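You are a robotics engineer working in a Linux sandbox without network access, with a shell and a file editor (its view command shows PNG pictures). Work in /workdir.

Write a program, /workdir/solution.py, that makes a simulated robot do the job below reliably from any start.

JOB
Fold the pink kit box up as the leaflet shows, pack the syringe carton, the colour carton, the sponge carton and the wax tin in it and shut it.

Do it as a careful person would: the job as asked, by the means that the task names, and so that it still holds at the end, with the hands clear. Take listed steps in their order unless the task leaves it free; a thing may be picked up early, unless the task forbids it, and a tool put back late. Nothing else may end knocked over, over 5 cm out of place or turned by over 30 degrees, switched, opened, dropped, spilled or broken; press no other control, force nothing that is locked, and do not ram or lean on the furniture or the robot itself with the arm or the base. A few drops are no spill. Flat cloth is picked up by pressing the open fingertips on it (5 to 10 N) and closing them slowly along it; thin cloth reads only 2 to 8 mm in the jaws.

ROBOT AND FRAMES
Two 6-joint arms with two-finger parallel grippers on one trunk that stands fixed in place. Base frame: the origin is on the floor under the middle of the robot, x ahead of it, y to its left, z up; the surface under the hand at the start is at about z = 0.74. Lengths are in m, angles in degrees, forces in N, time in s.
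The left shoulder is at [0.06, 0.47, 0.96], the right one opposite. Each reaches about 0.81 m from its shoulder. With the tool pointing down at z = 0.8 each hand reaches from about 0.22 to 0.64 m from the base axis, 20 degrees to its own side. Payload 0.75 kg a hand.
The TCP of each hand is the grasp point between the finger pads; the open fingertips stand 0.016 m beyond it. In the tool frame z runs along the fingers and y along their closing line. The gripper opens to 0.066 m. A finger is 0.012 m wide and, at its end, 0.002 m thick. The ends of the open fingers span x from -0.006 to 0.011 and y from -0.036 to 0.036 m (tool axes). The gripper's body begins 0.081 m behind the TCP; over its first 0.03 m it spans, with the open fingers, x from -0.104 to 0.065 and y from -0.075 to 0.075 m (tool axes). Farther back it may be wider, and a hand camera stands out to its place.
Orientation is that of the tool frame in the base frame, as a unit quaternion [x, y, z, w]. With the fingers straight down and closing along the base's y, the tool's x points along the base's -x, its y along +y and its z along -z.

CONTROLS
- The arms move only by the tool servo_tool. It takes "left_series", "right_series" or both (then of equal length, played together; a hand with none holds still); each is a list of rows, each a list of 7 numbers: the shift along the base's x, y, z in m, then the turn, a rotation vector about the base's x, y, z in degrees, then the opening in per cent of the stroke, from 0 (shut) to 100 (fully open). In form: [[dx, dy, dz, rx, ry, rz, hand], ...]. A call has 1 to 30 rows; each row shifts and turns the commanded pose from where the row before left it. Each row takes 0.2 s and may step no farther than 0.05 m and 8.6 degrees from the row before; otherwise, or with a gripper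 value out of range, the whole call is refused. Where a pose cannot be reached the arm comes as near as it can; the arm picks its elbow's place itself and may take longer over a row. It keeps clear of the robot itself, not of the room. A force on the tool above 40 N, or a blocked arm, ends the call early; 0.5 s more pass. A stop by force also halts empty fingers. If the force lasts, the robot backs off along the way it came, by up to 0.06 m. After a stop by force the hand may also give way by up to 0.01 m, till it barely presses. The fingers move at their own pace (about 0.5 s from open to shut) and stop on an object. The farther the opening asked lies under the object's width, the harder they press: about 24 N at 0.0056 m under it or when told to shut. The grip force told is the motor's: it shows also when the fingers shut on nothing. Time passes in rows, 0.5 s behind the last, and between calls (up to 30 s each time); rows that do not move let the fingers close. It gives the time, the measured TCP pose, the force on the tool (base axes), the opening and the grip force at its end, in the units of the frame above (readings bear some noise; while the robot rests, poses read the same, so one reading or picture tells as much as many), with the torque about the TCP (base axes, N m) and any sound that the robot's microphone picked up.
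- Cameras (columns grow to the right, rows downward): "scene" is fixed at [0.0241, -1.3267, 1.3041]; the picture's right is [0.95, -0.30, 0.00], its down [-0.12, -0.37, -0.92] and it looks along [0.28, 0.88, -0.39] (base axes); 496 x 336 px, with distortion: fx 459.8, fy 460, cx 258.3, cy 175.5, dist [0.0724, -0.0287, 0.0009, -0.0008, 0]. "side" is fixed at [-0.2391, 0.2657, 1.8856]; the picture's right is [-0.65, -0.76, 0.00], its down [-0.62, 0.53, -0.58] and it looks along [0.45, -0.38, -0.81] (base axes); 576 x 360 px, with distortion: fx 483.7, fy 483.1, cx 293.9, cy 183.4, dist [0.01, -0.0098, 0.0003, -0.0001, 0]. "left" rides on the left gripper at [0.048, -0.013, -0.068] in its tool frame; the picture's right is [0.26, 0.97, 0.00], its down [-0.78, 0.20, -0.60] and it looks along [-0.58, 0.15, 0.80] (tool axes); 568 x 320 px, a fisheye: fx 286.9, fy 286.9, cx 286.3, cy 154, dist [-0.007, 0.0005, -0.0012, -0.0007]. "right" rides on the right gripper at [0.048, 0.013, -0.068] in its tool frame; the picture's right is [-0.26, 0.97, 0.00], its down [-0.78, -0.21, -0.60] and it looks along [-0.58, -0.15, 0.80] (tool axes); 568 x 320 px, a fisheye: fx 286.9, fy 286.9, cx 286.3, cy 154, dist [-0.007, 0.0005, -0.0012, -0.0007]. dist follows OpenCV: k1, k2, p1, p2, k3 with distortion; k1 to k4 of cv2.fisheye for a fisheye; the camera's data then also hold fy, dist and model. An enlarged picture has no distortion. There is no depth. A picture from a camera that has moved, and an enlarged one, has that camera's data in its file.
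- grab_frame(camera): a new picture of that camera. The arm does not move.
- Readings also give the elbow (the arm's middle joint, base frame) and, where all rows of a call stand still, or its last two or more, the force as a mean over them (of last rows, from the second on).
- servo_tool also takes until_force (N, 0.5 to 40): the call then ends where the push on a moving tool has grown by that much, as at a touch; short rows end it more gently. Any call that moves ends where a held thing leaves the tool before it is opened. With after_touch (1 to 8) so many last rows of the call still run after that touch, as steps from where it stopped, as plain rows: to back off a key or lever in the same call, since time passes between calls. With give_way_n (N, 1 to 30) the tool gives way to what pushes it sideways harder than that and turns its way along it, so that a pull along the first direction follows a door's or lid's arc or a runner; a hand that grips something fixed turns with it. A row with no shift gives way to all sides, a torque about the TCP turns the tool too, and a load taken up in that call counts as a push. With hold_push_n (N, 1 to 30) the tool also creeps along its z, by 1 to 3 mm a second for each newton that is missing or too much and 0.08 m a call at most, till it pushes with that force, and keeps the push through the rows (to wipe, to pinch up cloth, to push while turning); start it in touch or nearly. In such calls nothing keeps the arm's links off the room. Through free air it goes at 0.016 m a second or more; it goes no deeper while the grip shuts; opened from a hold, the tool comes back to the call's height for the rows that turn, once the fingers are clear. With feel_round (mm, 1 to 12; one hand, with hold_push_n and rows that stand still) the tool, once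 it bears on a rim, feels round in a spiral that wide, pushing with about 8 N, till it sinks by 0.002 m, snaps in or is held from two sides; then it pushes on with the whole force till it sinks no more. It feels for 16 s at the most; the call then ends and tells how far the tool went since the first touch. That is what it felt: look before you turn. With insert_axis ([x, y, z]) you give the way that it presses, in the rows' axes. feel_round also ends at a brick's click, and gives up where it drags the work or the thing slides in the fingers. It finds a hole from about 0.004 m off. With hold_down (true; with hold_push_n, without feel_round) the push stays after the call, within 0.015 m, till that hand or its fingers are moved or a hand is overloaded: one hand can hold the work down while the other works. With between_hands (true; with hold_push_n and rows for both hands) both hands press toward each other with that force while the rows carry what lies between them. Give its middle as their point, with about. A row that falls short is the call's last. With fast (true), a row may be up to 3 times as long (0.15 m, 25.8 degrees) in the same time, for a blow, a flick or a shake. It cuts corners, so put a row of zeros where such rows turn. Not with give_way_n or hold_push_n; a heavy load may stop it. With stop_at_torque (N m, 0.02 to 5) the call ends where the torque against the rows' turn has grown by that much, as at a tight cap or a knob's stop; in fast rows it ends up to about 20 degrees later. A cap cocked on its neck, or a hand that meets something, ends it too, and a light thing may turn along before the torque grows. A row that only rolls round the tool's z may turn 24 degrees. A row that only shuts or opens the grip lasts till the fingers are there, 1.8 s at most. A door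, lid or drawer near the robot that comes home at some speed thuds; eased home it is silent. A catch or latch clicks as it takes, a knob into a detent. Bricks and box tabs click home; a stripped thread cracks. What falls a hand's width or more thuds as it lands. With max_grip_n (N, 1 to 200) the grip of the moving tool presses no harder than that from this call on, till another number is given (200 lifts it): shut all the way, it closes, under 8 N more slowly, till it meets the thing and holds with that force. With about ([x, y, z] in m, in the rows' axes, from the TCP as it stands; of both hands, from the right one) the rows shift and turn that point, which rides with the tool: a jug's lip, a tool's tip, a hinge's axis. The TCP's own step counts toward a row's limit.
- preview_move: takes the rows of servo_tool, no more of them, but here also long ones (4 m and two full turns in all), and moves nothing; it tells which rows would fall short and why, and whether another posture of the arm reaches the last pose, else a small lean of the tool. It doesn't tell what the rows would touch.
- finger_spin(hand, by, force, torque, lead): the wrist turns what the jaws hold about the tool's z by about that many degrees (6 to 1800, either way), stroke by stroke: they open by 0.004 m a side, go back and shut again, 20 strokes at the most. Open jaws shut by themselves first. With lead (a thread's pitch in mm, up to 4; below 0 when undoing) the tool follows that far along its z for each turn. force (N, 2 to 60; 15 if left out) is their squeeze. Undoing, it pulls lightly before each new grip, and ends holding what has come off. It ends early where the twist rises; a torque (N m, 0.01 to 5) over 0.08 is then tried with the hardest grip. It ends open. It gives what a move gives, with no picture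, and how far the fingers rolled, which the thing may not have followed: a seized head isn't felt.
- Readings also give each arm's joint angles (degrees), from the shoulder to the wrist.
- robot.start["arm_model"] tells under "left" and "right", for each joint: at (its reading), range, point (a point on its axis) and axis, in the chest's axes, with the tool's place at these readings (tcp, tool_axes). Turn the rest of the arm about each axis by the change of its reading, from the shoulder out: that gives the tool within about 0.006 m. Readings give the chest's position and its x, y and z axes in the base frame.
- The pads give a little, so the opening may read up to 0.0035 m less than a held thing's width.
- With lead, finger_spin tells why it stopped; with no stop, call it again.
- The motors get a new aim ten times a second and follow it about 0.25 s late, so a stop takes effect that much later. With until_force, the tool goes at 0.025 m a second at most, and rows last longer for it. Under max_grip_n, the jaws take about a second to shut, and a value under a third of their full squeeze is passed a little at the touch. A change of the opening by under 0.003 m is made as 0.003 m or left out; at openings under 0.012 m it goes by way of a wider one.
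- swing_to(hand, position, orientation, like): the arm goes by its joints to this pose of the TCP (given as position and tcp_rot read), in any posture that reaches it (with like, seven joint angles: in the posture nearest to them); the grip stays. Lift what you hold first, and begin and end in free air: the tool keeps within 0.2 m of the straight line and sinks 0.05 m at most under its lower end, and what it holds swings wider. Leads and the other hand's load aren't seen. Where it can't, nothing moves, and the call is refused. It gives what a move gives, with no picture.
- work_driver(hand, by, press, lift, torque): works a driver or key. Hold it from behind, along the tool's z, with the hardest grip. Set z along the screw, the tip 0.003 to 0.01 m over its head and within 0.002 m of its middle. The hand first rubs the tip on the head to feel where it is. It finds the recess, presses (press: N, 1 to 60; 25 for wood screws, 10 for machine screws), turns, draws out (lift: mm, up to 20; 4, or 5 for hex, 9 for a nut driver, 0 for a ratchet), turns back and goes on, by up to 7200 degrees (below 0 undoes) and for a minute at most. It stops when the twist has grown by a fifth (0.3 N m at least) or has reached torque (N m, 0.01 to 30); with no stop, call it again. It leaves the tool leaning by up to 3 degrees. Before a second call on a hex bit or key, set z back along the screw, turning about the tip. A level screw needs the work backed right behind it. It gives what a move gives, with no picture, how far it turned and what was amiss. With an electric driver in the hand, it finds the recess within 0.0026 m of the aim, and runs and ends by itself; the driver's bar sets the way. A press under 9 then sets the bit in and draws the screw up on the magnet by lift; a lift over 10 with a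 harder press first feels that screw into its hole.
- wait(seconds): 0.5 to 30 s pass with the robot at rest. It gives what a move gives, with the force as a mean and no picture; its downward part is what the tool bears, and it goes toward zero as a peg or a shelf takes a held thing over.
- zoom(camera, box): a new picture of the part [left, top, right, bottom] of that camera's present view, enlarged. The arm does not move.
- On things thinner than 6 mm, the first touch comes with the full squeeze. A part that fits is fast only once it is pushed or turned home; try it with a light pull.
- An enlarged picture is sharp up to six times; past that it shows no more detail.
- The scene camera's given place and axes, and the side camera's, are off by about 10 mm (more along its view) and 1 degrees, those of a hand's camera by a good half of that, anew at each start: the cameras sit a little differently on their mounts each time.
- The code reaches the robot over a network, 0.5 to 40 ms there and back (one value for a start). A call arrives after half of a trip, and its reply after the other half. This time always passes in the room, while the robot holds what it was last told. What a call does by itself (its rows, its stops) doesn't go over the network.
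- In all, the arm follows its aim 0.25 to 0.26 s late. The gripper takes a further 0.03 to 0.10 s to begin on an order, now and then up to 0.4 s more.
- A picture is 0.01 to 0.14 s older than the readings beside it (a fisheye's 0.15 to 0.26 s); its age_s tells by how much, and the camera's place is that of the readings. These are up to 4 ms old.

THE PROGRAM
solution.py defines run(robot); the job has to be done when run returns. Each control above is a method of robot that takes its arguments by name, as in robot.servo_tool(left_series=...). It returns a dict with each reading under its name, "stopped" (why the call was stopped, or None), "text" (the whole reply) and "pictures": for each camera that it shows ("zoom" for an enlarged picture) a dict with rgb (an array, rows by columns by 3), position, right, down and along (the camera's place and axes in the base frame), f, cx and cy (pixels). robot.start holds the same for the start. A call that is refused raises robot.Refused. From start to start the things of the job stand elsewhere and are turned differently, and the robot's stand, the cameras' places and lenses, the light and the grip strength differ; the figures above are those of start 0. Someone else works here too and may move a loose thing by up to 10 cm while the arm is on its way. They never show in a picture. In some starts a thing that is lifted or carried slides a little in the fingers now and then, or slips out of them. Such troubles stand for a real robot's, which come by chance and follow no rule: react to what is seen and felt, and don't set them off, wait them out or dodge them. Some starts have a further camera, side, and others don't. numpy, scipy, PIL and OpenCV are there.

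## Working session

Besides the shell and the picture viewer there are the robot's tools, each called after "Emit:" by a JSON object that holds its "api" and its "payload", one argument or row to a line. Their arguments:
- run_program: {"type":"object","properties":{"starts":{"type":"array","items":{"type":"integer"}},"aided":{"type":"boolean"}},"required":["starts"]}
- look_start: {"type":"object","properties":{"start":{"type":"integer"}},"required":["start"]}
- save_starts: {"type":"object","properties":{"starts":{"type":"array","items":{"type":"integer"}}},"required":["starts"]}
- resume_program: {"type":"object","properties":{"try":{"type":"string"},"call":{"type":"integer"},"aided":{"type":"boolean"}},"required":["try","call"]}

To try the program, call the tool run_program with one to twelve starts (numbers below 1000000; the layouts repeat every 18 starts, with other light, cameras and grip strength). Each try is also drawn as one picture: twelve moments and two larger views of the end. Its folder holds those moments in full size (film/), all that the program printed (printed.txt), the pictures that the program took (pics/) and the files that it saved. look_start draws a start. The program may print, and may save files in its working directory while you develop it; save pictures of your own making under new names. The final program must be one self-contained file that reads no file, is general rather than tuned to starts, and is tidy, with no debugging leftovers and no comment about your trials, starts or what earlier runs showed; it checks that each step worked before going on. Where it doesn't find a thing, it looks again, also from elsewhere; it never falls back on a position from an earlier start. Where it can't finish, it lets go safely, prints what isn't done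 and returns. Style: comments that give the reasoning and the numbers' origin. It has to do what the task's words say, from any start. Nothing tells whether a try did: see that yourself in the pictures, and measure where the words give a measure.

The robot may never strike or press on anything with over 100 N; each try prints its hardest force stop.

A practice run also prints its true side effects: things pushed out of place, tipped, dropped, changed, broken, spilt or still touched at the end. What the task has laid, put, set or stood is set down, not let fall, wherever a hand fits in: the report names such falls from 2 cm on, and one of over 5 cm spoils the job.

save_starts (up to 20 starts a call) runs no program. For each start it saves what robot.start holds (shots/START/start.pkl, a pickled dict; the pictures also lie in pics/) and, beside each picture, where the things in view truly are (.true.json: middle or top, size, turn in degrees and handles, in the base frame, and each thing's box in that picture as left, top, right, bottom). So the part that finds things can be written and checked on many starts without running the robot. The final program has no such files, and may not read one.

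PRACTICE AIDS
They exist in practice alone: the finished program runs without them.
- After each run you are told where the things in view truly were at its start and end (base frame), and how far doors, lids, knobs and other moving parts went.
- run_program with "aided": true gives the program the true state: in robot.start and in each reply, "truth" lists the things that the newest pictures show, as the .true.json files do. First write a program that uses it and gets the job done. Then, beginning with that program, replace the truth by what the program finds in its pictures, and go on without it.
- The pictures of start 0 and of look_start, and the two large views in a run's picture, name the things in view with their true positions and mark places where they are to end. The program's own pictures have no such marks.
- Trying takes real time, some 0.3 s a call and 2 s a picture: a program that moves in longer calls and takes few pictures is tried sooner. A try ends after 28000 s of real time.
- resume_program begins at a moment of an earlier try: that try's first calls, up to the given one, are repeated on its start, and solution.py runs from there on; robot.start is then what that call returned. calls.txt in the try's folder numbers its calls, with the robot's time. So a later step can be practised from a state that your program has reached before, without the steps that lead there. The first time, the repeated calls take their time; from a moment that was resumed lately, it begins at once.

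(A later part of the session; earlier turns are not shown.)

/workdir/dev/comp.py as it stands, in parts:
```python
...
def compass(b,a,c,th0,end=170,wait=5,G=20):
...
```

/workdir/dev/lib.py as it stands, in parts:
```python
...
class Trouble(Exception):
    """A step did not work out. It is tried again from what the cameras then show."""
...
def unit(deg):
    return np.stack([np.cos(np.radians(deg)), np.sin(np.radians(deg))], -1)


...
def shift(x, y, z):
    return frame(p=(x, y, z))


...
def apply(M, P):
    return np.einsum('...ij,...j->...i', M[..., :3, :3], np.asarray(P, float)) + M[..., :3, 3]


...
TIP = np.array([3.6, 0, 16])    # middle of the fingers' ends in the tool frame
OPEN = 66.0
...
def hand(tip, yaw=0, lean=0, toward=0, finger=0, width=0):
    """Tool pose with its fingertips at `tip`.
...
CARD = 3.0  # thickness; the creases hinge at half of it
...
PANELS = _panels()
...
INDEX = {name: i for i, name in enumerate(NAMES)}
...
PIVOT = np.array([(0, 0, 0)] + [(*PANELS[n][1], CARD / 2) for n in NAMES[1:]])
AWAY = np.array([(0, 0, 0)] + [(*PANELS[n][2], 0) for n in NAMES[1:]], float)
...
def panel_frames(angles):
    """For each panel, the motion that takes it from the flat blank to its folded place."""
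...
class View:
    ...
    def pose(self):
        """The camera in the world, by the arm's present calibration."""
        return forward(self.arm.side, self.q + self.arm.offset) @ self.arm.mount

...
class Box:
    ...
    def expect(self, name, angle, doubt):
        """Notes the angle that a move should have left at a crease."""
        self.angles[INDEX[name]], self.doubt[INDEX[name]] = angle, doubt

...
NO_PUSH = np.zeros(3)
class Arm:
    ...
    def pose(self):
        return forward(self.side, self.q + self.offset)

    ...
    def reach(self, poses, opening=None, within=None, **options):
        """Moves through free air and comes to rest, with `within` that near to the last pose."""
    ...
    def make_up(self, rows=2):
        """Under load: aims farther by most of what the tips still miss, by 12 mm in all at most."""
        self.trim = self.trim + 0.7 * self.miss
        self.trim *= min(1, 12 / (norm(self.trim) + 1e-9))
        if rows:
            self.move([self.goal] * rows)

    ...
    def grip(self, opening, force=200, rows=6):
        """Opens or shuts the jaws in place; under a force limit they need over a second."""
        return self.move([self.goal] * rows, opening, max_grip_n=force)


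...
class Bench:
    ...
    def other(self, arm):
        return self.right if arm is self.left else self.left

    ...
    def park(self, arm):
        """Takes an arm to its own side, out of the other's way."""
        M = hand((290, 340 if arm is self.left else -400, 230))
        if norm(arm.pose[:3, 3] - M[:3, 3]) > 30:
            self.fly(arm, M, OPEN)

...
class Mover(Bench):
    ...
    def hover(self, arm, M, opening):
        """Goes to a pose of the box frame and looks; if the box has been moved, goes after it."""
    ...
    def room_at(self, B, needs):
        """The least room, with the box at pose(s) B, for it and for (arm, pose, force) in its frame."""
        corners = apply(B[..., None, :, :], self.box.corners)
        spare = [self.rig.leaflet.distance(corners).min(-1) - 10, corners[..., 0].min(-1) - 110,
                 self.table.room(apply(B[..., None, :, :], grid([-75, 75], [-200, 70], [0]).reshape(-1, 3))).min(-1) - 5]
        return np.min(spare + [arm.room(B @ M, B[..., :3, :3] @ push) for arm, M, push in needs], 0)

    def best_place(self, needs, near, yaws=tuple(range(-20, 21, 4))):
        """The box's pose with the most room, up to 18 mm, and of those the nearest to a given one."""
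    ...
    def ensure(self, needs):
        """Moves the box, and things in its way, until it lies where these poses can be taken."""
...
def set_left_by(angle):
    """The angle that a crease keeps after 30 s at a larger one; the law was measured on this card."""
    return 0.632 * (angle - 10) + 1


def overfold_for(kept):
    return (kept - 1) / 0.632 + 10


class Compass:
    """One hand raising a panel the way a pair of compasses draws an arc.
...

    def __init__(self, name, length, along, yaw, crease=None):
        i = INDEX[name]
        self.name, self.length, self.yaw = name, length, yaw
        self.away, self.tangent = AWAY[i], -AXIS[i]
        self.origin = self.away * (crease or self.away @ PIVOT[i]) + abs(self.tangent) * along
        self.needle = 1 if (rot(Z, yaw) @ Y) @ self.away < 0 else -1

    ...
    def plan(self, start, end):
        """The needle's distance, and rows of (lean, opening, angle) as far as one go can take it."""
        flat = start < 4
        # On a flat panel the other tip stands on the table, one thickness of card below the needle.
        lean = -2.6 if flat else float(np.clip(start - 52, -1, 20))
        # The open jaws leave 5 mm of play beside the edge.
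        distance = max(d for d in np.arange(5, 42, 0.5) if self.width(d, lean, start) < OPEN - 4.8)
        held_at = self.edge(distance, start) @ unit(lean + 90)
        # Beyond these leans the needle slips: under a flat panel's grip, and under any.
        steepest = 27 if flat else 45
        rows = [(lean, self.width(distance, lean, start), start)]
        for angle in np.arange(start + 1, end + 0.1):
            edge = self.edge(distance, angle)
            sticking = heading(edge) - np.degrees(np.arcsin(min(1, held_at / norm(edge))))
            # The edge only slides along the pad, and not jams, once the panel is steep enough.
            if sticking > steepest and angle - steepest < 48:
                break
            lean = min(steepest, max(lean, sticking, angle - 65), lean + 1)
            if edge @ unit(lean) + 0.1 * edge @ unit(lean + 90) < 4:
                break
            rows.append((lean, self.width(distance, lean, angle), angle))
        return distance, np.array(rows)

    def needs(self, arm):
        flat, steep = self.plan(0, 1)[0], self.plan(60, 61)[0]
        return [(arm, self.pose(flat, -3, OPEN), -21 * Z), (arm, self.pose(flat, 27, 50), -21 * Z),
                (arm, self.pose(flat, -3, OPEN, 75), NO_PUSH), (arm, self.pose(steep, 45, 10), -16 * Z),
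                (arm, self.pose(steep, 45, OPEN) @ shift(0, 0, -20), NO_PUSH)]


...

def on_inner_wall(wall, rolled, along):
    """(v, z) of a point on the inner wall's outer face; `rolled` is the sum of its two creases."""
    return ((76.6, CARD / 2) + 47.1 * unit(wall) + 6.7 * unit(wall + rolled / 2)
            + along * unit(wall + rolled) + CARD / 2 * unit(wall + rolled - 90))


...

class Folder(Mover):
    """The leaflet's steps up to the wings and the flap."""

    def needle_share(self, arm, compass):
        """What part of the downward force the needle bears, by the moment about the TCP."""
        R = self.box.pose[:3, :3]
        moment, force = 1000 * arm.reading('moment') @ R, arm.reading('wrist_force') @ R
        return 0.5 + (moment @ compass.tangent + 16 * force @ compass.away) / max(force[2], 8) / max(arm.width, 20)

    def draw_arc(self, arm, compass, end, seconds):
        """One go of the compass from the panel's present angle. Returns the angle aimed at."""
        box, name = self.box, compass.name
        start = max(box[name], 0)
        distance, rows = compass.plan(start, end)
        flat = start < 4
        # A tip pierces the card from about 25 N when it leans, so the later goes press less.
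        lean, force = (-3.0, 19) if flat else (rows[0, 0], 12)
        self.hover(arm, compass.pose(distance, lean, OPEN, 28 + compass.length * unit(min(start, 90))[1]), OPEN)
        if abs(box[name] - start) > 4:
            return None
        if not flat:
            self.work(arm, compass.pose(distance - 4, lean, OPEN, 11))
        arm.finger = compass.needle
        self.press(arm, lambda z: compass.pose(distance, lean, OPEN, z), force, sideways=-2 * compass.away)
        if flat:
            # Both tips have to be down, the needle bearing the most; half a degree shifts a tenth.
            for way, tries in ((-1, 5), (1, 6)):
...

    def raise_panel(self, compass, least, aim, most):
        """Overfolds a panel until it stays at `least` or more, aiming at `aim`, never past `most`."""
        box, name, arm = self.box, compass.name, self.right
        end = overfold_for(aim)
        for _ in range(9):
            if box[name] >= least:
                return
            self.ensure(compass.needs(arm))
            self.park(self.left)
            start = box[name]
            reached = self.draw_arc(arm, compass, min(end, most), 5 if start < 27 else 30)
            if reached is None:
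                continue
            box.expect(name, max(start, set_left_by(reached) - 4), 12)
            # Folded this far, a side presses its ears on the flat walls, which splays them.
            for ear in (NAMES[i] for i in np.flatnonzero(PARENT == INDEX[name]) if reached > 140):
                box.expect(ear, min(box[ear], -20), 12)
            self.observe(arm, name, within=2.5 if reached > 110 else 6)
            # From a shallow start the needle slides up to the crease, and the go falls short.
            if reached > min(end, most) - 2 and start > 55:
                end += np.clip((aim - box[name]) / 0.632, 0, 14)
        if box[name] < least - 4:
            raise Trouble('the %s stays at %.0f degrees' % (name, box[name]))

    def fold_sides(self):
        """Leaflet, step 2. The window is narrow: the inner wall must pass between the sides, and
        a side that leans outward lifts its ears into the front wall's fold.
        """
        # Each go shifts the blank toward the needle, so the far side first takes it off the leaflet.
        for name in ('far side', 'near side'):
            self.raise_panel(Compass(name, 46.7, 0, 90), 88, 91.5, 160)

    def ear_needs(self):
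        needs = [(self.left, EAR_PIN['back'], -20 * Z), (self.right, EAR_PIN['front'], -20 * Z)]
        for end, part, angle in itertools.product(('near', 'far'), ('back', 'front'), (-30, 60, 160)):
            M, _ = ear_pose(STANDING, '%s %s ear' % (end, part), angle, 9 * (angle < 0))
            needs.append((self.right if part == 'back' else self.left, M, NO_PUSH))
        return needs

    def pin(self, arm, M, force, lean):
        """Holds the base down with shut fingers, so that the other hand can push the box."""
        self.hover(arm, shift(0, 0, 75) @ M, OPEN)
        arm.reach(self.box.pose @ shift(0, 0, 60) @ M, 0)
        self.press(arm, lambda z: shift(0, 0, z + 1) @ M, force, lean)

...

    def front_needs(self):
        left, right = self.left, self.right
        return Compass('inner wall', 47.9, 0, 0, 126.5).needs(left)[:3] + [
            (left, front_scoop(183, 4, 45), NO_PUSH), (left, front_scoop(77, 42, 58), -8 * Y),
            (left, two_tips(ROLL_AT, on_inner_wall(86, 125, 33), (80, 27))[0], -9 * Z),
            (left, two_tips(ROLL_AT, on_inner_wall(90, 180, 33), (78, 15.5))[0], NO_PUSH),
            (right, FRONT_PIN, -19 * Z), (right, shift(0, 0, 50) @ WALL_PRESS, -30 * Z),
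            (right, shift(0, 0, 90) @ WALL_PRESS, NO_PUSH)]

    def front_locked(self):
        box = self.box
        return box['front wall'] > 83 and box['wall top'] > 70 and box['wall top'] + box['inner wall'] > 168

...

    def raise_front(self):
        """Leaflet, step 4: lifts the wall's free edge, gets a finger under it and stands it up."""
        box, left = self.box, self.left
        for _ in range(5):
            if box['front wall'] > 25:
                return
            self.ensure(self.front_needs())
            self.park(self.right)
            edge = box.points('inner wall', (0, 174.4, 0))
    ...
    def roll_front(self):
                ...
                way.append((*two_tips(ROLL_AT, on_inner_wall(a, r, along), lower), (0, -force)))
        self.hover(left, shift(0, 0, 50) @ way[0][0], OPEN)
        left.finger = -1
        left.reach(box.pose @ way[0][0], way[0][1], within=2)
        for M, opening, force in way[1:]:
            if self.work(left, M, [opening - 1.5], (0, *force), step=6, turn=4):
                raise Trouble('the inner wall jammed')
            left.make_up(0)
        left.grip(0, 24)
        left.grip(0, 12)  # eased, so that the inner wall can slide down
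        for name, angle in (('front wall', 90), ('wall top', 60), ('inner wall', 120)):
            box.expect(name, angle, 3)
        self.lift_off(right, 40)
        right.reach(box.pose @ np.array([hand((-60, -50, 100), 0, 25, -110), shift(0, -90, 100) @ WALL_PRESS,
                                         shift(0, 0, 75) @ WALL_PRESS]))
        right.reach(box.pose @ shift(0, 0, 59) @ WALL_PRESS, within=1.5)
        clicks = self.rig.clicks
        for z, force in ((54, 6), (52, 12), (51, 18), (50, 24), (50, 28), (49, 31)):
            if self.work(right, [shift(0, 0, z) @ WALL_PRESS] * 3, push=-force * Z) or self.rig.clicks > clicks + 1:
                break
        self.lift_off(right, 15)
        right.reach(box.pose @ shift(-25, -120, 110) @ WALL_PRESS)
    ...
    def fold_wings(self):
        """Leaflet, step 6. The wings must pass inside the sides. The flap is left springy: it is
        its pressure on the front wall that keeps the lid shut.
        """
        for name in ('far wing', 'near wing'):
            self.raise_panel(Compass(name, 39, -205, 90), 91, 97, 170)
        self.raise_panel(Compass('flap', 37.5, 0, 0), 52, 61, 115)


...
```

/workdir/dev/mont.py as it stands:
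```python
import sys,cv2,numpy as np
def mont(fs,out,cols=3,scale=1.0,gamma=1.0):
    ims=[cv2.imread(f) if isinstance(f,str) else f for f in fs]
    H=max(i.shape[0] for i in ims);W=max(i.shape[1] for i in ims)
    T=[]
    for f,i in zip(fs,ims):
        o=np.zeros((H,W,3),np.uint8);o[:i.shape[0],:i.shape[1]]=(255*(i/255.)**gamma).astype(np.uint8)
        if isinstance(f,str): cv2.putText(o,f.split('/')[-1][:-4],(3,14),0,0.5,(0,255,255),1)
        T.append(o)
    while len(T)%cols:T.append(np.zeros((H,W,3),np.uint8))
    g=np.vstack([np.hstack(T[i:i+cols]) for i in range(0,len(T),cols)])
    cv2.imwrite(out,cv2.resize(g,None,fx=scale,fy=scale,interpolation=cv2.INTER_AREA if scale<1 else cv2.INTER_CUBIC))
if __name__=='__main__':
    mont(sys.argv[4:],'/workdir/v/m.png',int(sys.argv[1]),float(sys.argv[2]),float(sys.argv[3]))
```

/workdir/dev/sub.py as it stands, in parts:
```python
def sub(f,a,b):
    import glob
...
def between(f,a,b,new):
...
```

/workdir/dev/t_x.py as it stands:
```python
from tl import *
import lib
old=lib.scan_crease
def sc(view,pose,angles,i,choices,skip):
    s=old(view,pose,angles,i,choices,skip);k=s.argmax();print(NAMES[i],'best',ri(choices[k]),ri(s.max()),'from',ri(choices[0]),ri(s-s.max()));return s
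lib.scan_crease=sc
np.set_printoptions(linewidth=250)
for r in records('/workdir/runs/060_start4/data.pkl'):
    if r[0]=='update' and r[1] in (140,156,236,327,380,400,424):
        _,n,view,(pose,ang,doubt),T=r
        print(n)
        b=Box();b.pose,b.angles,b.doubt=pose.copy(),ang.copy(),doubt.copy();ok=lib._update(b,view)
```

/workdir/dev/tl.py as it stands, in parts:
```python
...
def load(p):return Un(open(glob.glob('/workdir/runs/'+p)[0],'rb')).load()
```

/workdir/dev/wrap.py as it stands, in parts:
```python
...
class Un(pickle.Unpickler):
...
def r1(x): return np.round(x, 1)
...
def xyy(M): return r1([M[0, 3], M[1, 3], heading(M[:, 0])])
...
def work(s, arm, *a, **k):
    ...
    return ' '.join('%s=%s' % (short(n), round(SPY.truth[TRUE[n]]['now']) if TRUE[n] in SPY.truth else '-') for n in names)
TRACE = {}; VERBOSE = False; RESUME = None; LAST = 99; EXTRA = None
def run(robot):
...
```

```bash
cd /workdir; for r in 036 040 038; do echo == $r; cut -c1-170 runs/${r}_start4/out.txt | head -32; done; ls dev
```

```text
== 036
483 pin r tip [  3.  -30.9   4.8] err [ 3.  -0.9  0.8] F [ 3.  5. 25.] w 0.0 G 22.7 
488 roll l tip [ -0.2 116.8  80.1] err [-0.2 -2.   1. ] F [ 1. -0. -3.] w 15.2 G 0.0 
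490  a [62.5, 4.7, 9.8] ears [82, 83, 79, 79] [0.35, -0.063, 0.741] 0 R [ 2.  4. 26.]
491 roll l tip [-1.3 87.6 81.1] err [-1.3 -1.5 -1.7] F [-2.  3.  1.] w 23.7 G 0.1 
493  a [80.1, 7.0, 12.0] ears [87, 87, 79, 79] [0.35, -0.063, 0.741] 0 R [ 1.  4. 25.]
494 roll l tip [-2.6 71.4 72.5] err [-2.6 -0.3 -2.2] F [-0.  4.  0.] w 36.3 G 0.0 
496  a [90.8, 9.6, 14.5] ears [92, 92, 79, 79] [0.35, -0.064, 0.741] 0 R [ 2.  5. 25.]
497 roll l tip [-2.1 61.5 63.7] err [-2.1 -2.2 -0.1] F [-1.  3.  6.] w 46.6 G 2.4 
499  a [91.2, 17.3, 22.8] ears [94, 95, 79, 79] [0.35, -0.064, 0.741] 0 R [ 3.  5. 24.]
500 roll l tip [-2.6 60.8 54.9] err [-2.6 -3.  -1.6] F [-1.  0.  7.] w 51.4 G 2.1 
502  a [91.7, 24.3, 26.0] ears [97, 98, 79, 79] [0.35, -0.064, 0.741] 0 R [ 3.  5. 25.]
503 roll l tip [-3.3 63.  51.6] err [-3.3 -1.6  0.8] F [-1. -1.  5.] w 46.6 G 1.9 
505  a [91.5, 32.5, 26.5] ears [96, 97, 79, 79] [0.35, -0.064, 0.741] 0 R [ 3.  5. 25.]
506 roll l tip [-4.1 64.4 37.6] err [-4.1  1.3 -6.9] F [-1. -1.  8.] w 44.8 G 2.0 
508  a [88.0, 36.8, 60.4] ears [91, 91, 81, 81] [0.35, -0.064, 0.741] 0 R [ 2.  5. 26.]
509 roll l tip [-4.5 62.9 33.8] err [-4.5  0.3 -4.3] F [-1.  0.  9.] w 39.2 G 1.7 
511  a [90.9, 31.0, 79.6] ears [93, 93, 82, 82] [0.35, -0.064, 0.741] 0 R [ 2.  7. 24.]
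512 roll l tip [-4.  61.3 30.1] err [-4.  -1.3 -1.6] F [-1.  3. 12.] w 34.4 G 1.3 
514  a [90.8, 30.9, 91.8] ears [93, 93, 83, 83] [0.35, -0.064, 0.741] 0 R [ 1.  6. 25.]
515 roll l tip [-3.7 63.6 27.3] err [-3.7 -0.3  2. ] F [ 1. -2.  2.] w 35.9 G 1.5 stopped in row 2 (left hand): the held thing left the tool; the comman
517  a [88.5, 30.1, 103.1] ears [89, 89, 84, 84] [0.35, -0.064, 0.741] 0 R [ 1.  4. 30.]
518 roll l tip [-4.3 67.3 25.7] err [-4.3  1.4  5. ] F [-2.  3.  5.] w 19.2 G 18.5 stopped in row 2 (left hand): the held thing left the tool; the comman
520  a [89.0, 33.4, 111.0] ears [90, 89, 86, 86] [0.35, -0.064, 0.741] 0 R [ 2.  3. 26.]
521 roll l tip [-2.9 68.4 21.7] err [-2.9 -1.1  4.4] F [-1.  2.  5.] w 16.3 G 6.8 stopped in row 2 (left hand): the held thing left the tool; the comman
523  a [90.5, 37.9, 122.7] ears [90, 90, 87, 87] [0.35, -0.064, 0.741] 0 R [ 0.  2. 28.]
524 roll l tip [-2.9 70.2 21.2] err [-2.9 -3.   5.6] F [-4.  1. 12.] w 12.6 G 17.8 
526  a [90.5, 45.2, 123.9] ears [90, 90, 87, 87] [0.35, -0.064, 0.741] 0 R [ 3.  8. 23.]
526 STATE s1
527 pinch l tip [-2.6 71.9 19.5] err [-2.6 -1.3  4. ] F [-5.  4. 12.] w 8.5 G 25.0 
530  a [90.6, 58.6, 120.7] ears [90, 90, 88, 88] [0.35, -0.064, 0.741] 0 R [ 2.  5. 26.]
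531     watch fw=90.6 iw=120.7 lbe=82.0 lfe=90.0 ls=87.7 rbe=79.7 rfe=90.0 rs=87.7 wt=58.6 [0.35, -0.064, 0.741] 180.0 t0
532 drag l tip [-2.5 71.8 19. ] err [-2.5 -1.4  6.5] F [-4.  5. 30.] w 8.1 G 23.9 
== 040
550 exact r [-52.2  70.8  60.2] err [-2.2  1.3  0.2]
551     watch fw=90.5 iw=119.0 lbe=81.0 lfe=90.0 ls=88.0 rbe=79.6 rfe=90.0 rs=88.0 wt=60.5 [0.354, -0.069, 0.742] 180.0 t0
552 press r tip [-52.9  70.8  57.9] err [-2.9  1.3  0.9] F [-0.  0. 11.] w 0.0 G 22.2 
554  a [90.5, 60.6, 118.8] ears [90, 90, 88, 88] [0.354, -0.069, 0.742] 0 R [-0.  0. 11.]
555 press r tip [-52.9  70.9  57.8] err [-2.9  1.4  1.8] F [ 0. -2. 19.] w 0.0 G 22.5 
557  a [90.5, 61.2, 118.3] ears [90, 90, 88, 88] [0.354, -0.069, 0.742] 0 R [ 0. -2. 19.]
558 press r tip [-53.   70.5  56.8] err [-3.   1.   1.8] F [ 0.  0. 22.] w 0.0 G 22.3 
560  a [90.0, 72.6, 107.6] ears [90, 90, 88, 88] [0.354, -0.069, 0.742] 0 R [ 0.  0. 22.]
561 press r tip [-53.3  70.   55.5] err [-3.3  0.5  1.5] F [-1.  0. 33.] w 0.0 G 23.1  heard:click, click
563  a [90.0, 82.2, 98.3] ears [90, 90, 89, 89] [0.354, -0.069, 0.742] 0 R [-1.  0. 33.]
564 press r tip [-53.   69.9  54.9] err [-3.   0.4  0.9] F [ 2.  1. 37.] w 0.0 G 23.5 
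566  a [90.1, 88.3, 92.3] ears [90, 90, 89, 89] [0.354, -0.069, 0.742] 0 R [ 2.  1. 37.]
567     watch fw=90.0 iw=92.2 lbe=81.0 lfe=89.6 ls=89.1 rbe=79.6 rfe=89.6 rs=89.1 wt=88.4 [0.354, -0.069, 0.742] 180.0 t0
568 up ['right hand out of reach, approached as far as the arm can:row 3 (row 3: the arm would meet the other arm; short by 0.007 m and 0.0 degrees)']
== 038
483 pin r tip [ 18.7 -33.    4.4] err [ 3.7 -3.   0.4] F [ 2.  2. 27.] w 0.0 G 23.0 
490  a [62.9, 4.7, 9.8] ears [82, 83, 79, 79] [0.351, -0.063, 0.741] 0 R [ 3.  3. 24.]
495  a [92.3, 17.5, 22.5] ears [101, 102, 79, 79] [0.351, -0.064, 0.741] 0 R [ 3.  5. 23.]
500  a [91.1, 26.3, 62.7] ears [96, 94, 79, 80] [0.351, -0.064, 0.741] 0 R [ 1.  4. 22.]
505  a [90.8, 16.9, 93.2] ears [92, 92, 81, 81] [0.352, -0.065, 0.741] 0 R [ 0.  2. 26.]
508 roll l tip [42.6 62.3 36.6] err [ -5.4 -10.9  21. ] F [-8.  8. 23.] w 26.6 G 24.3 
510  a [90.6, 16.2, 104.8] ears [91, 91, 82, 82] [0.352, -0.065, 0.741] 0 R [ 0.  4. 23.]
511 pinch l tip [42.8 62.6 34. ] err [ -5.2 -10.6  18.5] F [-4.  5. 21.] w 25.9 G 9.8 
513  a [90.7, 22.5, 105.0] ears [92, 92, 83, 84] [0.353, -0.066, 0.741] 0 R [ 1.  3. 22.]
516 STATE s1
517  ['right hand out of reach, approached as far as the arm can:row 17 (row 17: joint 6 at its end (1 is at the shoulder); short by 0.003 m and 2.0 degrees)']
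arm.py
b.sh
base.py
bot0.py
bot1.py
comp.py
e1.py
e10.py
e11.py
e12.py
e13.py
e14.py
e15.py
e16.py
e17.py
e18.py
e19.py
e2.py
e20.py
e21.py
e22.py
e23.py
e24.py
e25.py
e26.py
e27.py
e28.py
e29.py
e3.py
e30.py
e31.py
e32.py
e33.py
e34.py
e35.py
e36.py
e37.py
e38.py
e39.py
e4.py
e40.py
e5.py
e6.py
e7.py
e8.py
e9.py
ear.py
fork.py
front.py
geo0.py
groups.pkl
lib.py
lid.py
mk.sh
mont.py
o.sh
plot.py
show.py
sub.py
t1.py
t10.py
t2.py
t3.py
t4.py
t5.py
t6.py
t7.py
t8.py
t9.py
t_a.py
t_b.py
t_c.py
t_d.py
t_e.py
t_f.py
t_g.py
t_h.py
t_x.py
tl.py
truepose.npy
vis.py
wrap.py
x1.py
x2.py
x_keep.py
```

```bash
cd /workdir; grep -n "^class\|^def\|    def " src/c_vision.py src/d_things.py; sed -n '/^class Box/,$p' src/c_vision.py; cat src/j_job.py dev/b.sh dev/o.sh dev/sub.py; grep -a STEP runs/060_start4/out.txt
```

```text
src/c_vision.py:3:class View:
src/c_vision.py:6:    def __init__(self, picture, arm):
src/c_vision.py:18:    def pose(self):
src/c_vision.py:22:    def project(self, P):
src/c_vision.py:28:    def rays(self, pixels):
src/c_vision.py:37:    def blind(self):
src/c_vision.py:55:    def hidden(self, pixels):
src/c_vision.py:59:    def colours_at(self, P):
src/c_vision.py:64:    def edge_normals(self, C, P, along, across):
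src/c_vision.py:75:def find_steps(channel, pixels, normals, reach):
src/c_vision.py:88:def robust_step(A, offsets, weights, x, sigma, scale):
src/c_vision.py:98:def remount(mount, x):
src/c_vision.py:104:def fit_mount(views):
src/c_vision.py:137:class Fit:
src/c_vision.py:144:    def __init__(self, view, pose, angles, sigma, skip=None):
src/c_vision.py:170:def scan_crease(view, pose, angles, i, choices, skip):
src/c_vision.py:182:def pinkness(colours):
src/c_vision.py:187:def search_box(views, angles, guess, shifts, turns):
src/c_vision.py:213:class Box:
src/c_vision.py:216:    def __init__(self):
src/c_vision.py:221:    def __getitem__(self, name):
src/c_vision.py:224:    def expect(self, name, angle, doubt):
src/c_vision.py:228:    def points(self, name, P):
src/c_vision.py:233:    def corners(self):
src/c_vision.py:238:    def top(self):
src/c_vision.py:241:    def update(self, view):
src/d_things.py:3:class Item:
src/d_things.py:6:    def __init__(self, name, size, hue, saturation, slot, grips):
src/d_things.py:15:    def outline(self, size=None):
src/d_things.py:22:    def sightings(self, view, box, floor=0.0):
src/d_things.py:48:            def misfit(x):
src/d_things.py:62:def kit_items():
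src/d_things.py:73:def white_balance(views, box):
src/d_things.py:82:class Leaflet:
src/d_things.py:87:    def __init__(self, views):
src/d_things.py:111:    def _raised_points(views):
src/d_things.py:128:    def distance(self, P):
src/d_things.py:135:class TableMap:
src/d_things.py:140:    def __init__(self, views, box, items):
src/d_things.py:165:    def room(self, P):
class Box:
    """What is known of the box: its pose on the table and its creases' angles, with their doubts."""

    def __init__(self):
        self.pose = None
        self.angles = np.zeros(len(NAMES))
        self.doubt = np.full(len(NAMES), 0.3)

    def __getitem__(self, name):
        return self.angles[INDEX[name]]

    def expect(self, name, angle, doubt):
        """Notes the angle that a move should have left at a crease."""
        self.angles[INDEX[name]], self.doubt[INDEX[name]] = angle, doubt

    def points(self, name, P):
        """Where points of the flat blank's panel are now, in the box frame."""
        return apply(panel_frames(self.angles)[INDEX[name]], P)

    @property
    def corners(self):
        """All corners of all panels as they stand, in the box frame."""
        return np.concatenate([apply(M, P) for M, P in zip(panel_frames(self.angles), CORNERS)])

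    @property
    def top(self):
        return self.corners[:, 2].max() + CARD

    def update(self, view):
        """Corrects the pose and the angles by a picture. Tells whether the box was made out."""
        angles, doubt = self.angles.copy(), np.hypot(self.doubt, 0.3)
        loose = doubt > 4
        skip = CARRIES[loose].any(0)
        # The box may have slid; the height and tilts only take up the camera's small errors.
        sigma = np.r_[8, 8, 0.7, 0.25, 0.25, 2.5, np.clip(doubt, 0.3 + 0.02 * abs(angles), 4)]
        fit = Fit(view, self.pose, angles, sigma, skip)
        if fit.share < 0.7:
            again = Fit(view, search_box([view], angles, self.pose, 120, 30), angles, sigma, skip)
            if again.share > fit.share + 0.1:
                fit = again
        searched, vague = np.zeros(len(NAMES), bool), np.zeros(len(NAMES))
        for _ in range(2):
            # A panel whose edges are not where they should be is looked for as well.
            lost = (CARRIES @ fit.expected > 9) & (CARRIES @ (fit.found - 0.25 * fit.expected) < 0) & ~searched
            doubt[lost], sigma[6:][lost] = 16, 4
            angles, unknown = fit.angles.copy(), (loose | lost) & ~searched
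            if not unknown.any():
                break
            for i in np.flatnonzero(unknown):
                unknown[i], searched[i] = False, True
                turns = np.arange(-3 * doubt[i], 3 * doubt[i] + 1, 2)
                scores = scan_crease(view, fit.pose, angles, i, self.angles[i] + turns, CARRIES[unknown].any(0))
                scores -= (turns / doubt[i]) ** 2
                angles[i] = self.angles[i] + turns[scores.argmax()]
                # Seen square on, a panel looks the same over a wide range; a clear peak is 12 wide.
                if not (CARRIES[i] & unknown).any():
                    vague[i] = max(0, np.ptp(turns[scores > scores.max() - 10]) - 12) / 2
            fit = Fit(view, fit.pose, angles, np.r_[2, 2, sigma[2:5], 0.7, sigma[6:]])
        self.fit = fit
        if fit.share < 0.55:
            return False
        self.pose = planar(*fit.pose[:2, 3], heading(fit.pose[:, 0]))
        # The points of an edge share their errors, so a fit is three times less sure than it seems.
        noise = vague + 3 * fit.sigma[6:] / np.sqrt(np.maximum(1 - (fit.sigma / sigma)[6:] ** 2, 1e-6))
        surplus = fit.found - 0.5 * fit.expected
        agrees = (CARRIES @ surplus > 0) | (surplus > 5)
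        gain = agrees * doubt ** 2 / (doubt ** 2 + noise ** 2)
        self.angles += gain * (fit.angles - self.angles)
        missing = searched & ~agrees & (CARRIES @ fit.expected > 9)
        self.doubt = np.where(missing, np.minimum(1.4 * doubt, 30), doubt * np.sqrt(1 - gain))
        return True
# ----------------------------------------------------------------------------------------- the job

class Job(Packer):
    def clear_the_table(self):
        """Chooses where the box is to be folded, and takes the things out of its way."""
        self.site = self.best_place(self.ear_needs() + self.front_needs(), planar(375, -50, 0))
        self.make_way(WORK_AREA, between(self.box.pose, self.site, 5))

    def steps(self):
        return [self.survey, self.clear_the_table, self.fold_sides, self.fold_ears, self.raise_front,
                self.roll_front, self.fold_wings, self.pack, self.shut_lid]


#!/bin/bash
# b.sh [extra files or python lines] -> solution.py with the harness
cd /workdir; cat src/[a-y]*.py dev/wrap.py > dev/lib.py; cp dev/lib.py solution.py
for a in "$@"; do if [ -f "dev/$a" ]; then cat "dev/$a" >> solution.py; else echo "$a" >> solution.py; fi; done
python3 -c "import ast;ast.parse(open('solution.py').read())"
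#!/bin/bash
# o.sh [grep pattern] [width] [run] : out.txt of the newest run call
n=${3:-$(ls /workdir/runs | tail -1 | cut -c1-3)}
for d in /workdir/runs/${n}*; do echo "== $(basename $d)"; sed -e 's/  */ /g' -e 's/\[ /[/g' -e 's/\. / /g' -e 's/\.\]/]/g' $d/out.txt | grep -E -v "${V:-^[0-9]+ w }" | grep -E "${1:-.}" | cut -c1-${2:-170}; done
def sub(f,a,b):
    import glob
    p=glob.glob('/workdir/src/'+f+'*')[0];s=open(p).read();assert s.count(a)==1,(f,a[:60],s.count(a));open(p,'w').write(s.replace(a,b))
def between(f,a,b,new):
    "replace from the start of a up to (not including) b"
    import glob
    p=glob.glob('/workdir/src/'+f+'*')[0];s=open(p).read();assert s.count(a)==1,(f,a[:60],s.count(a));i=s.index(a);j=s.index(b,i+1) if b else len(s);open(p,'w').write(s[:i]+new+s[j:])
111 STEP 2 fold_sides t=211 cpu=0
266 STEP 3 fold_ears t=637 cpu=7
384 STEP 4 raise_front t=985 cpu=16
428 STEP 5 roll_front t=1102 cpu=19
```

```bash
cd /workdir/dev; cat > /tmp/e.py <<'EOF'
from sub import *
sub('c_','''    @property
    def corners(self):''','''    def slope(self, name):
        """The angle between a panel and the table, which the creases before it add to."""
        away = AWAY[INDEX[name]]
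        now = panel_frames(self.angles)[INDEX[name], :3, :3] @ away
        return np.degrees(np.arctan2(now[2], now @ away))

    @property
    def corners(self):''')
sub('h_','''length, along, yaw, crease=None):
        i = INDEX[name]
        self.name, self.length, self.yaw = name, length, yaw''','''length, along, yaw, steepest=45):
        i = INDEX[name]
        self.name, self.length, self.yaw, self.steepest = name, length, yaw, steepest''')
sub('h_','(crease or self.away @ PIVOT[i])','(self.away @ PIVOT[i])')
sub('h_','steepest = 27 if flat else 45','steepest = 27 if flat else self.steepest')
sub('h_','''(arm, self.pose(steep, 45, 10), -16 * Z),
                (arm, self.pose(steep, 45, OPEN) @ shift(0, 0, -20), NO_PUSH)]''','''(arm, self.pose(steep, self.steepest, 10), -16 * Z),
                (arm, self.pose(steep, self.steepest, OPEN) @ shift(0, 0, -20), NO_PUSH)]''')
between('h_','def on_inner_wall','class Folder','''def rolling_pose(wall, top, inner, lean):
    """The left hand's pose and opening for these angles of the front's three creases.

    Its upper fingertip is on the inner wall, 37 mm from its crease, and its lower one in the plane
    of the front wall's outer face, so that the jaws back the wall once it is high enough.
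    """
    slope = wall + top + inner
    upper = 47.1 * unit(wall) + 6.7 * unit(wall + top) + 37 * unit(slope) + CARD / 2 * unit(slope - 90)
    opening = (CARD / 2 - upper @ unit(wall - 90)) / (unit(-lean) @ unit(wall - 90))
    if lean > 0:
        opening = min(opening, (upper[1] - 5) / unit(lean)[1])  # clear of the table
    return hand((ROLL_AT, *(upper + (76.6, CARD / 2))), 0, lean, 90, -1, opening), opening


ROLL_AT, PRESS_AT = 54, -57  # u of the two hands on the front wall: over its tabs, clear of each other
# The three creases' angles as they go when the inner wall is rolled over, the hand's lean, and the
# force (v, z) that creases of about 0.28 N m ask for. The wall stays some degrees short of upright
# while the inner wall passes over the ears: pushed in by the wall, they would jam it.
ROLLING = ((5, 10, 70, 50, -4, 1), (20, 14, 76, 50, -5, 0), (40, 14, 76, 50, -5, -2), (60, 14, 76, 48, -4, -4),
           (75, 14, 76, 42, -3, -5), (86, 14, 78, 30, -1, -6), (85, 18, 88, 20, 0, -7), (85, 24, 98, 12, 0, -7),
           (86, 27, 110, 6, 0, -6), (88, 30, 122, 2, 0, -4), (90, 42, 125, 0, 0, -2), (90, 55, 125, 0, 0, 0))
INNER_WALL = Compass('inner wall', 44, 0, 0, steepest=35)  # the left hand does not reach at more
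EAR_PIN = {'back': hand((0, 55, 0), 0, 30, 90), 'front': hand((0, -45, 0), 0, 30, -90)}
FRONT_PIN = hand((ROLL_AT - 6, -15, 0), -90, 25, -90)  # in line with the push, or the box would turn
WALL_PRESS = hand((PRESS_AT, 70, 0), 90, 20, 180)


''')
sub('h_','start = max(box[name], 0)','start = max(box.slope(name), 0)')
sub('h_','if abs(box[name] - start) > 4:','if abs(box.slope(name) - start) > 4:')
between('h_','    def raise_panel','            # Folded this far','''    def raise_panel(self, arm, compass, least, aim, most):
        """Overfolds a panel until it stays at `least` or more, aiming at `aim`, never past `most`."""
        box, name = self.box, compass.name
        parent = PANELS[name][0]
        end = overfold_for(aim)
        for _ in range(9):
            if box.slope(name) >= least:
                return
            self.ensure(compass.needs(arm))
            self.park(self.other(arm))
            start = box.slope(name)
            reached = self.draw_arc(arm, compass, min(end, most), 5 if start < 27 else 30)
            if reached is None:
                continue
            if parent == 'wall top':
                box.expect(parent, 4, 2)  # the squeeze on the edge holds this narrow strip nearly flat
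            box.expect(name, box[name] + max(0, set_left_by(reached) - 4 - box.slope(name)), 12)
''')
sub('h_','''np.clip((aim - box[name]) / 0.632, 0, 14)
        if box[name] < least - 4:
            raise Trouble('the %s stays at %.0f degrees' % (name, box[name]))''','''np.clip((aim - box.slope(name)) / 0.632, 0, 14)
        if box.slope(name) < least - 4:
            raise Trouble('the %s stays at %.0f degrees' % (name, box.slope(name)))''')
sub('h_',"self.raise_panel(Compass(name, 46.7","self.raise_panel(self.right, Compass(name, 46.7")
sub('h_',"self.raise_panel(Compass(name, 39","self.raise_panel(self.right, Compass(name, 39")
sub('h_',"self.raise_panel(Compass('flap'","self.raise_panel(self.right, Compass('flap'")
between('h_','    def front_needs','    def front_locked','''    def front_needs(self):
        left, right = self.left, self.right
        return [(left, rolling_pose(*row[:4])[0], np.array([0, *row[4:]])) for row in ROLLING[::2] + ROLLING[-1:]] + [
            (right, FRONT_PIN, -19 * Z), (right, shift(0, 0, 50) @ WALL_PRESS, -30 * Z),
            (right, shift(0, 0, 90) @ WALL_PRESS, NO_PUSH)]

''')
between('h_','    def raise_front','        left.grip(0, 24)','''    def crease_front(self):
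        """Bends the inner wall's own crease beforehand. Of two fresh creases in a row the first
        takes all the bend, and the tabs would then strike the base short of their slots.
        """
        if self.box['front wall'] < 20:
            self.raise_panel(self.left, INNER_WALL, 54, 62, 115)

    def roll_front(self):
        """Leaflet, steps 4 and 5: the left hand stands the front wall up, rolls the inner wall over
        the ears and pinches the two together; the right hand presses on their top until the tabs
        click into their slots.
        """
        box, left, right = self.box, self.left, self.right
        if self.front_locked():
            return
        self.ensure(self.front_needs())
        self.park(left)
        self.pin(right, FRONT_PIN, 17, 25)
        wall, top, inner = box['front wall'], box['wall top'], box['inner wall']
        rows = [(a, *((b, c) if b + c > top + inner else (top, inner)), *rest)
                for a, b, c, *rest in ROLLING if a > wall]
        M, opening = rolling_pose(wall, top, inner - 14, rows[0][3])
        self.hover(left, shift(0, 0, 50) @ M, OPEN)
        left.finger = -1
        left.reach(box.pose @ M, opening, within=2)
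        for row in rows:
            M, opening = rolling_pose(*row[:4])
            if self.work(left, M, [opening - 1.5], (0, *row[4:]), step=6, turn=4):
                raise Trouble('the inner wall jammed')
            left.make_up(0)
''')
sub('h_',"hand((-60, -50, 100), 0, 25, -110), shift","hand((-20, -60, 100), 0, 25, -110), shift")
sub('j_','self.raise_front','self.crease_front')
sub('j_','self.ear_needs() + self.front_needs()','self.ear_needs() + self.front_needs() + INNER_WALL.needs(self.left)')
EOF
python3 /tmp/e.py; ./b.sh 'LAST=5' "RESUME='/workdir/runs/060_start4/s4.pkl'" "TRACE={'roll_front':('front wall','wall top','inner wall','near side','far side'),'draw_arc':('front wall','wall top','inner wall')}"; cat tl.py; cat > /tmp/t.py <<'EOF'
from tl import *
job=Un(open('/workdir/runs/060_start4/s4.pkl','rb')).load()[0]
print(xyy(job.box.pose))
for st in (0,14,29,40):
    d,r=INNER_WALL.plan(st,106); print(st,d,r[0],r[-1])
for row in ROLLING:
    M,o=rolling_pose(*row[:4]); print(row[:4],r1(apply(M,TIP-Y*o/2)),r1(apply(M,TIP+Y*o/2)),r1(o))
for nm,needs in (('iw',INNER_WALL.needs(job.left)),('front',job.front_needs()),('all',job.ear_needs()+job.front_needs()+INNER_WALL.needs(job.left))):
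    B=job.best_place(needs,job.box.pose); print(nm,[round(float(job.room_at(job.box.pose,[n]))) for n in needs][:12],xyy(B),job.room_at(B,needs))
EOF
cp /tmp/t.py t_x.py; python3 t_x.py
```

```text
from lib import *
from mont import mont
import glob
def load(p):return Un(open(glob.glob('/workdir/runs/'+p)[0],'rb')).load()
[400.2 -21.4   0.8]Traceback (most recent call last):
  File "/tmp/e.py", line 1, in <module>
    from sub import *
ModuleNotFoundError: No module named 'sub'
Traceback (most recent call last):
  File "/workdir/dev/t_x.py", line 5, in <module>
    d,r=INNER_WALL.plan(st,106); print(st,d,r[0],r[-1])
        ^^^^^^^^^^
NameError: name 'INNER_WALL' is not defined
```

```bash
cd /workdir/dev; PYTHONPATH=. python3 /tmp/e.py; ./b.sh 'LAST=5' "RESUME='/workdir/runs/060_start4/s4.pkl'" "TRACE={'roll_front':('front wall','wall top','inner wall','near side','far side'),'draw_arc':('front wall','wall top','inner wall')}"; python3 t_x.py
```

```text
[400.2 -21.4   0.8]
0 17.0 [-2.6        61.07329372  0.        ] [26.61428207 57.67868841 40.        ]
14 19.0 [-1.        61.0351524 14.       ] [34.78952127 52.64968527 65.        ]
29 24.0 [-1.         60.91563625 29.        ] [ 35.          31.93057081 106.        ]
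40 29.5 [-1.         61.03803495 40.        ] [ 35.         36.7513741 106.       ]
(5, 10, 70, 50) [ 54.  134.7  44.1] [ 54.  165.2   7.7] 47.4
(20, 14, 76, 50) [ 54.  115.2  56.6] [ 54.  142.6  23.9] 42.7
(40, 14, 76, 50) [54.  94.  66.5] [ 54.  119.8  35.8] 40.1
(60, 14, 76, 48) [54.  70.7 68.5] [54.  98.9 37.2] 42.2
(75, 14, 76, 42) [54.  53.6 64.7] [54.  87.  34.6] 45.0
(86, 14, 78, 30) [54.  41.8 57.9] [54.  80.5 35.5] 44.7
(85, 18, 88, 20) [54.  42.6 49.4] [54.  81.1 35.4] 40.9
(85, 24, 98, 12) [54.  44.9 39.3] [54.  80.7 31.7] 36.7
(86, 27, 110, 6) [54.  49.2 30.5] [54.  79.9 27.3] 30.9
(88, 30, 122, 2) [54.  55.3 23.2] [54.  78.8 22.4] 23.5
(90, 42, 125, 0) [54.  62.3 17.9] [54.  78.1 17.9] 15.8
(90, 55, 125, 0) [54.  69.6 15.4] [54.  78.1 15.4] 8.5Traceback (most recent call last):
  File "/workdir/dev/t_x.py", line 9, in <module>
    B=job.best_place(needs,job.box.pose); print(nm,[round(float(job.room_at(job.box.pose,[n]))) for n in needs][:12],xyy(B),job.room_at(B,needs))
  File "/workdir/dev/lib.py", line 2092, in f
    if t: P(name, t)
          ~^^^^^^^^^
  File "/workdir/dev/lib.py", line 2062, in P
    def P(*a): SPY.p(*a)
               ^^^
NameError: name 'SPY' is not defined. Did you mean: 'Spy'?
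```

```bash
cd /workdir/dev; sed -i "s/^def P(\*a): SPY.p(\*a)/def P(*a): SPY and SPY.p(*a)/; s/^TRACE = {};/SPY = None; TRACE = {};/" wrap.py; ./b.sh 'LAST=5' "RESUME='/workdir/runs/060_start4/s4.pkl'" "TRACE={'roll_front':('front wall','wall top','inner wall','near side','far side'),'draw_arc':('front wall','wall top','inner wall')}"; python3 t_x.py | tail -3
```

```text
iw [60, 17, 60, -47, -32] [370.  30.  -4.] 17.839234479482258
front [60, 60, 60, 59, 27, 15, 18, 45, 31, 27] [390. -20.   0.] 21.478927206872413
all [60, 60, 30, 45, 60, 28, 47, 60, 60, 60, 27, 54] [380.  20.   4.] 3.835652212355626
```

Emit:
{"api": "resume_program", "payload": {
  "try": "060_start4",
  "call": 384,
  "aided": true
}}

```text
start 4: the program ran to its end; ended at 1524 s after 294 calls; force stops 0; side effects: none; picture: runs/063_start4/film.png
truly, at the start (base frame, m): pink kit box middle [0.4, -0.085, 0.741], turned 175.0 degrees; syringe carton middle [0.437, 0.173, 0.749], turned -162.0 degrees; pink kit box inside top [0.4, -0.087, 0.743], turned 175.0 degrees; colour carton middle [0.324, 0.275, 0.749], turned -94.0 degrees; sponge carton middle [0.541, 0.097, 0.749], turned -90.0 degrees; wax tin middle [0.625, 0.196, 0.749], turned 97.0 degrees; pink kit box right side middle [0.285, -0.075, 0.741], turned to 0.0 degrees (shut 90.0, open 0.0); pink kit box right back ear middle [0.277, -0.174, 0.741], turned to 0.0 degrees (shut 90.0, open 0.0); pink kit box back wall middle [0.391, -0.185, 0.741], turned to -0.0 degrees (shut 90.0, open 0.0); pink kit box front wall middle [0.409, 0.014, 0.741], turned to -0.0 degrees (shut 90.0, open 0.0); pink kit box right front ear middle [0.295, 0.027, 0.741], turned to -0.0 degrees (shut 90.0, open 0.0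); pink kit box wall top middle [0.412, 0.041, 0.741], turned to -0.0 degrees (shut 90.0, open 0.0); pink kit box left side middle [0.515, -0.096, 0.741], turned to 0.0 degrees (shut 90.0, open 0.0); pink kit box inner wall middle [0.414, 0.068, 0.741], turned to 0.0 degrees (shut 90.0, open 0.0); pink kit box right lid wing middle [0.278, -0.274, 0.741], turned to 0.0 degrees (shut 90.0, open 0.0); pink kit box lid middle [0.383, -0.28, 0.741], turned to 0.0 degrees (shut 90.0, open 0.0)
truly, at the end (base frame, m): pink kit box middle [0.383, -0.036, 0.742], turned -176.0 degrees; syringe carton middle [0.445, 0.277, 0.749], turned -31.0 degrees; pink kit box inside top [0.383, -0.037, 0.743], turned -176.0 degrees; colour carton middle [0.283, 0.305, 0.749], turned -180.0 degrees; sponge carton middle [0.561, 0.255, 0.749], turned -120.0 degrees; wax tin middle [0.578, 0.14, 0.749], turned 51.0 degrees; pink kit box inner wall middle [0.373, 0.097, 0.77], turned to 76.9 degrees (shut 90.0, open 0.0); pink kit box left front ear middle [0.44, 0.043, 0.766], turned to 88.3 degrees (shut 90.0, open 0.0); pink kit box right front ear middle [0.305, 0.043, 0.771], turned to 68.2 degrees (shut 90.0, open 0.0); pink kit box wall top middle [0.373, 0.091, 0.746], turned to 0.2 degrees (shut 90.0, open 0.0); pink kit box front wall middle [0.375, 0.064, 0.744], turned to 5.7 degrees (shut 90.0, open 0.0); pink kit box left side middle [0.475, -0.029, 0.765], turned to 88.3 degrees (shut 90.0, open 0.0); pink kit box right side middle [0.285, -0.043, 0.764], turned to 74.4 degrees (shut 90.0, open 0.0); pink kit box left back ear middle [0.454, -0.103, 0.766], turned to 90.9 degrees (shut 90.0, open 0.0); pink kit box right back ear middle [0.316, -0.113, 0.771], turned to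 91.5 degrees (shut 90.0, open 0.0); pink kit box lid flap middle [0.404, -0.321, 0.742], turned to 0.0 degrees (shut 90.0, open 0.0)
truly, parts that move: pink kit box right side turns from 90 (shut) to 0 (open) degrees: 0 at the start, 0 to 152.1 on the way, 74.4 at the end; pink kit box right back ear turns from 90 (shut) to 0 (open) degrees: 0 at the start, -50.8 to 155.6 on the way, 91.5 at the end; pink kit box back wall turns from 90 (shut) to 0 (open) degrees: -0 at the start, -1 to 0.3 on the way, -0.1 at the end; pink kit box front wall turns from 90 (shut) to 0 (open) degrees: -0 at the start, -0.1 to 12.1 on the way, 5.7 at the end; pink kit box right front ear turns from 90 (shut) to 0 (open) degrees: -0 at the start, -50.8 to 142.2 on the way, 68.2 at the end; pink kit box wall top turns from 90 (shut) to 0 (open) degrees: -0 at the start, -0.4 to 14.9 on the way, 0.2 at the end; pink kit box left side turns from 90 (shut) to 0 (open) degrees: 0 at the start, 0 to 152.5 on the way, 88.3 at the end; pink kit box inner wall turns from 90 (shut) to 0 (open) degrees: 0 at the start, -0.1 to 141.6 on the way, 76.9 at the end
```

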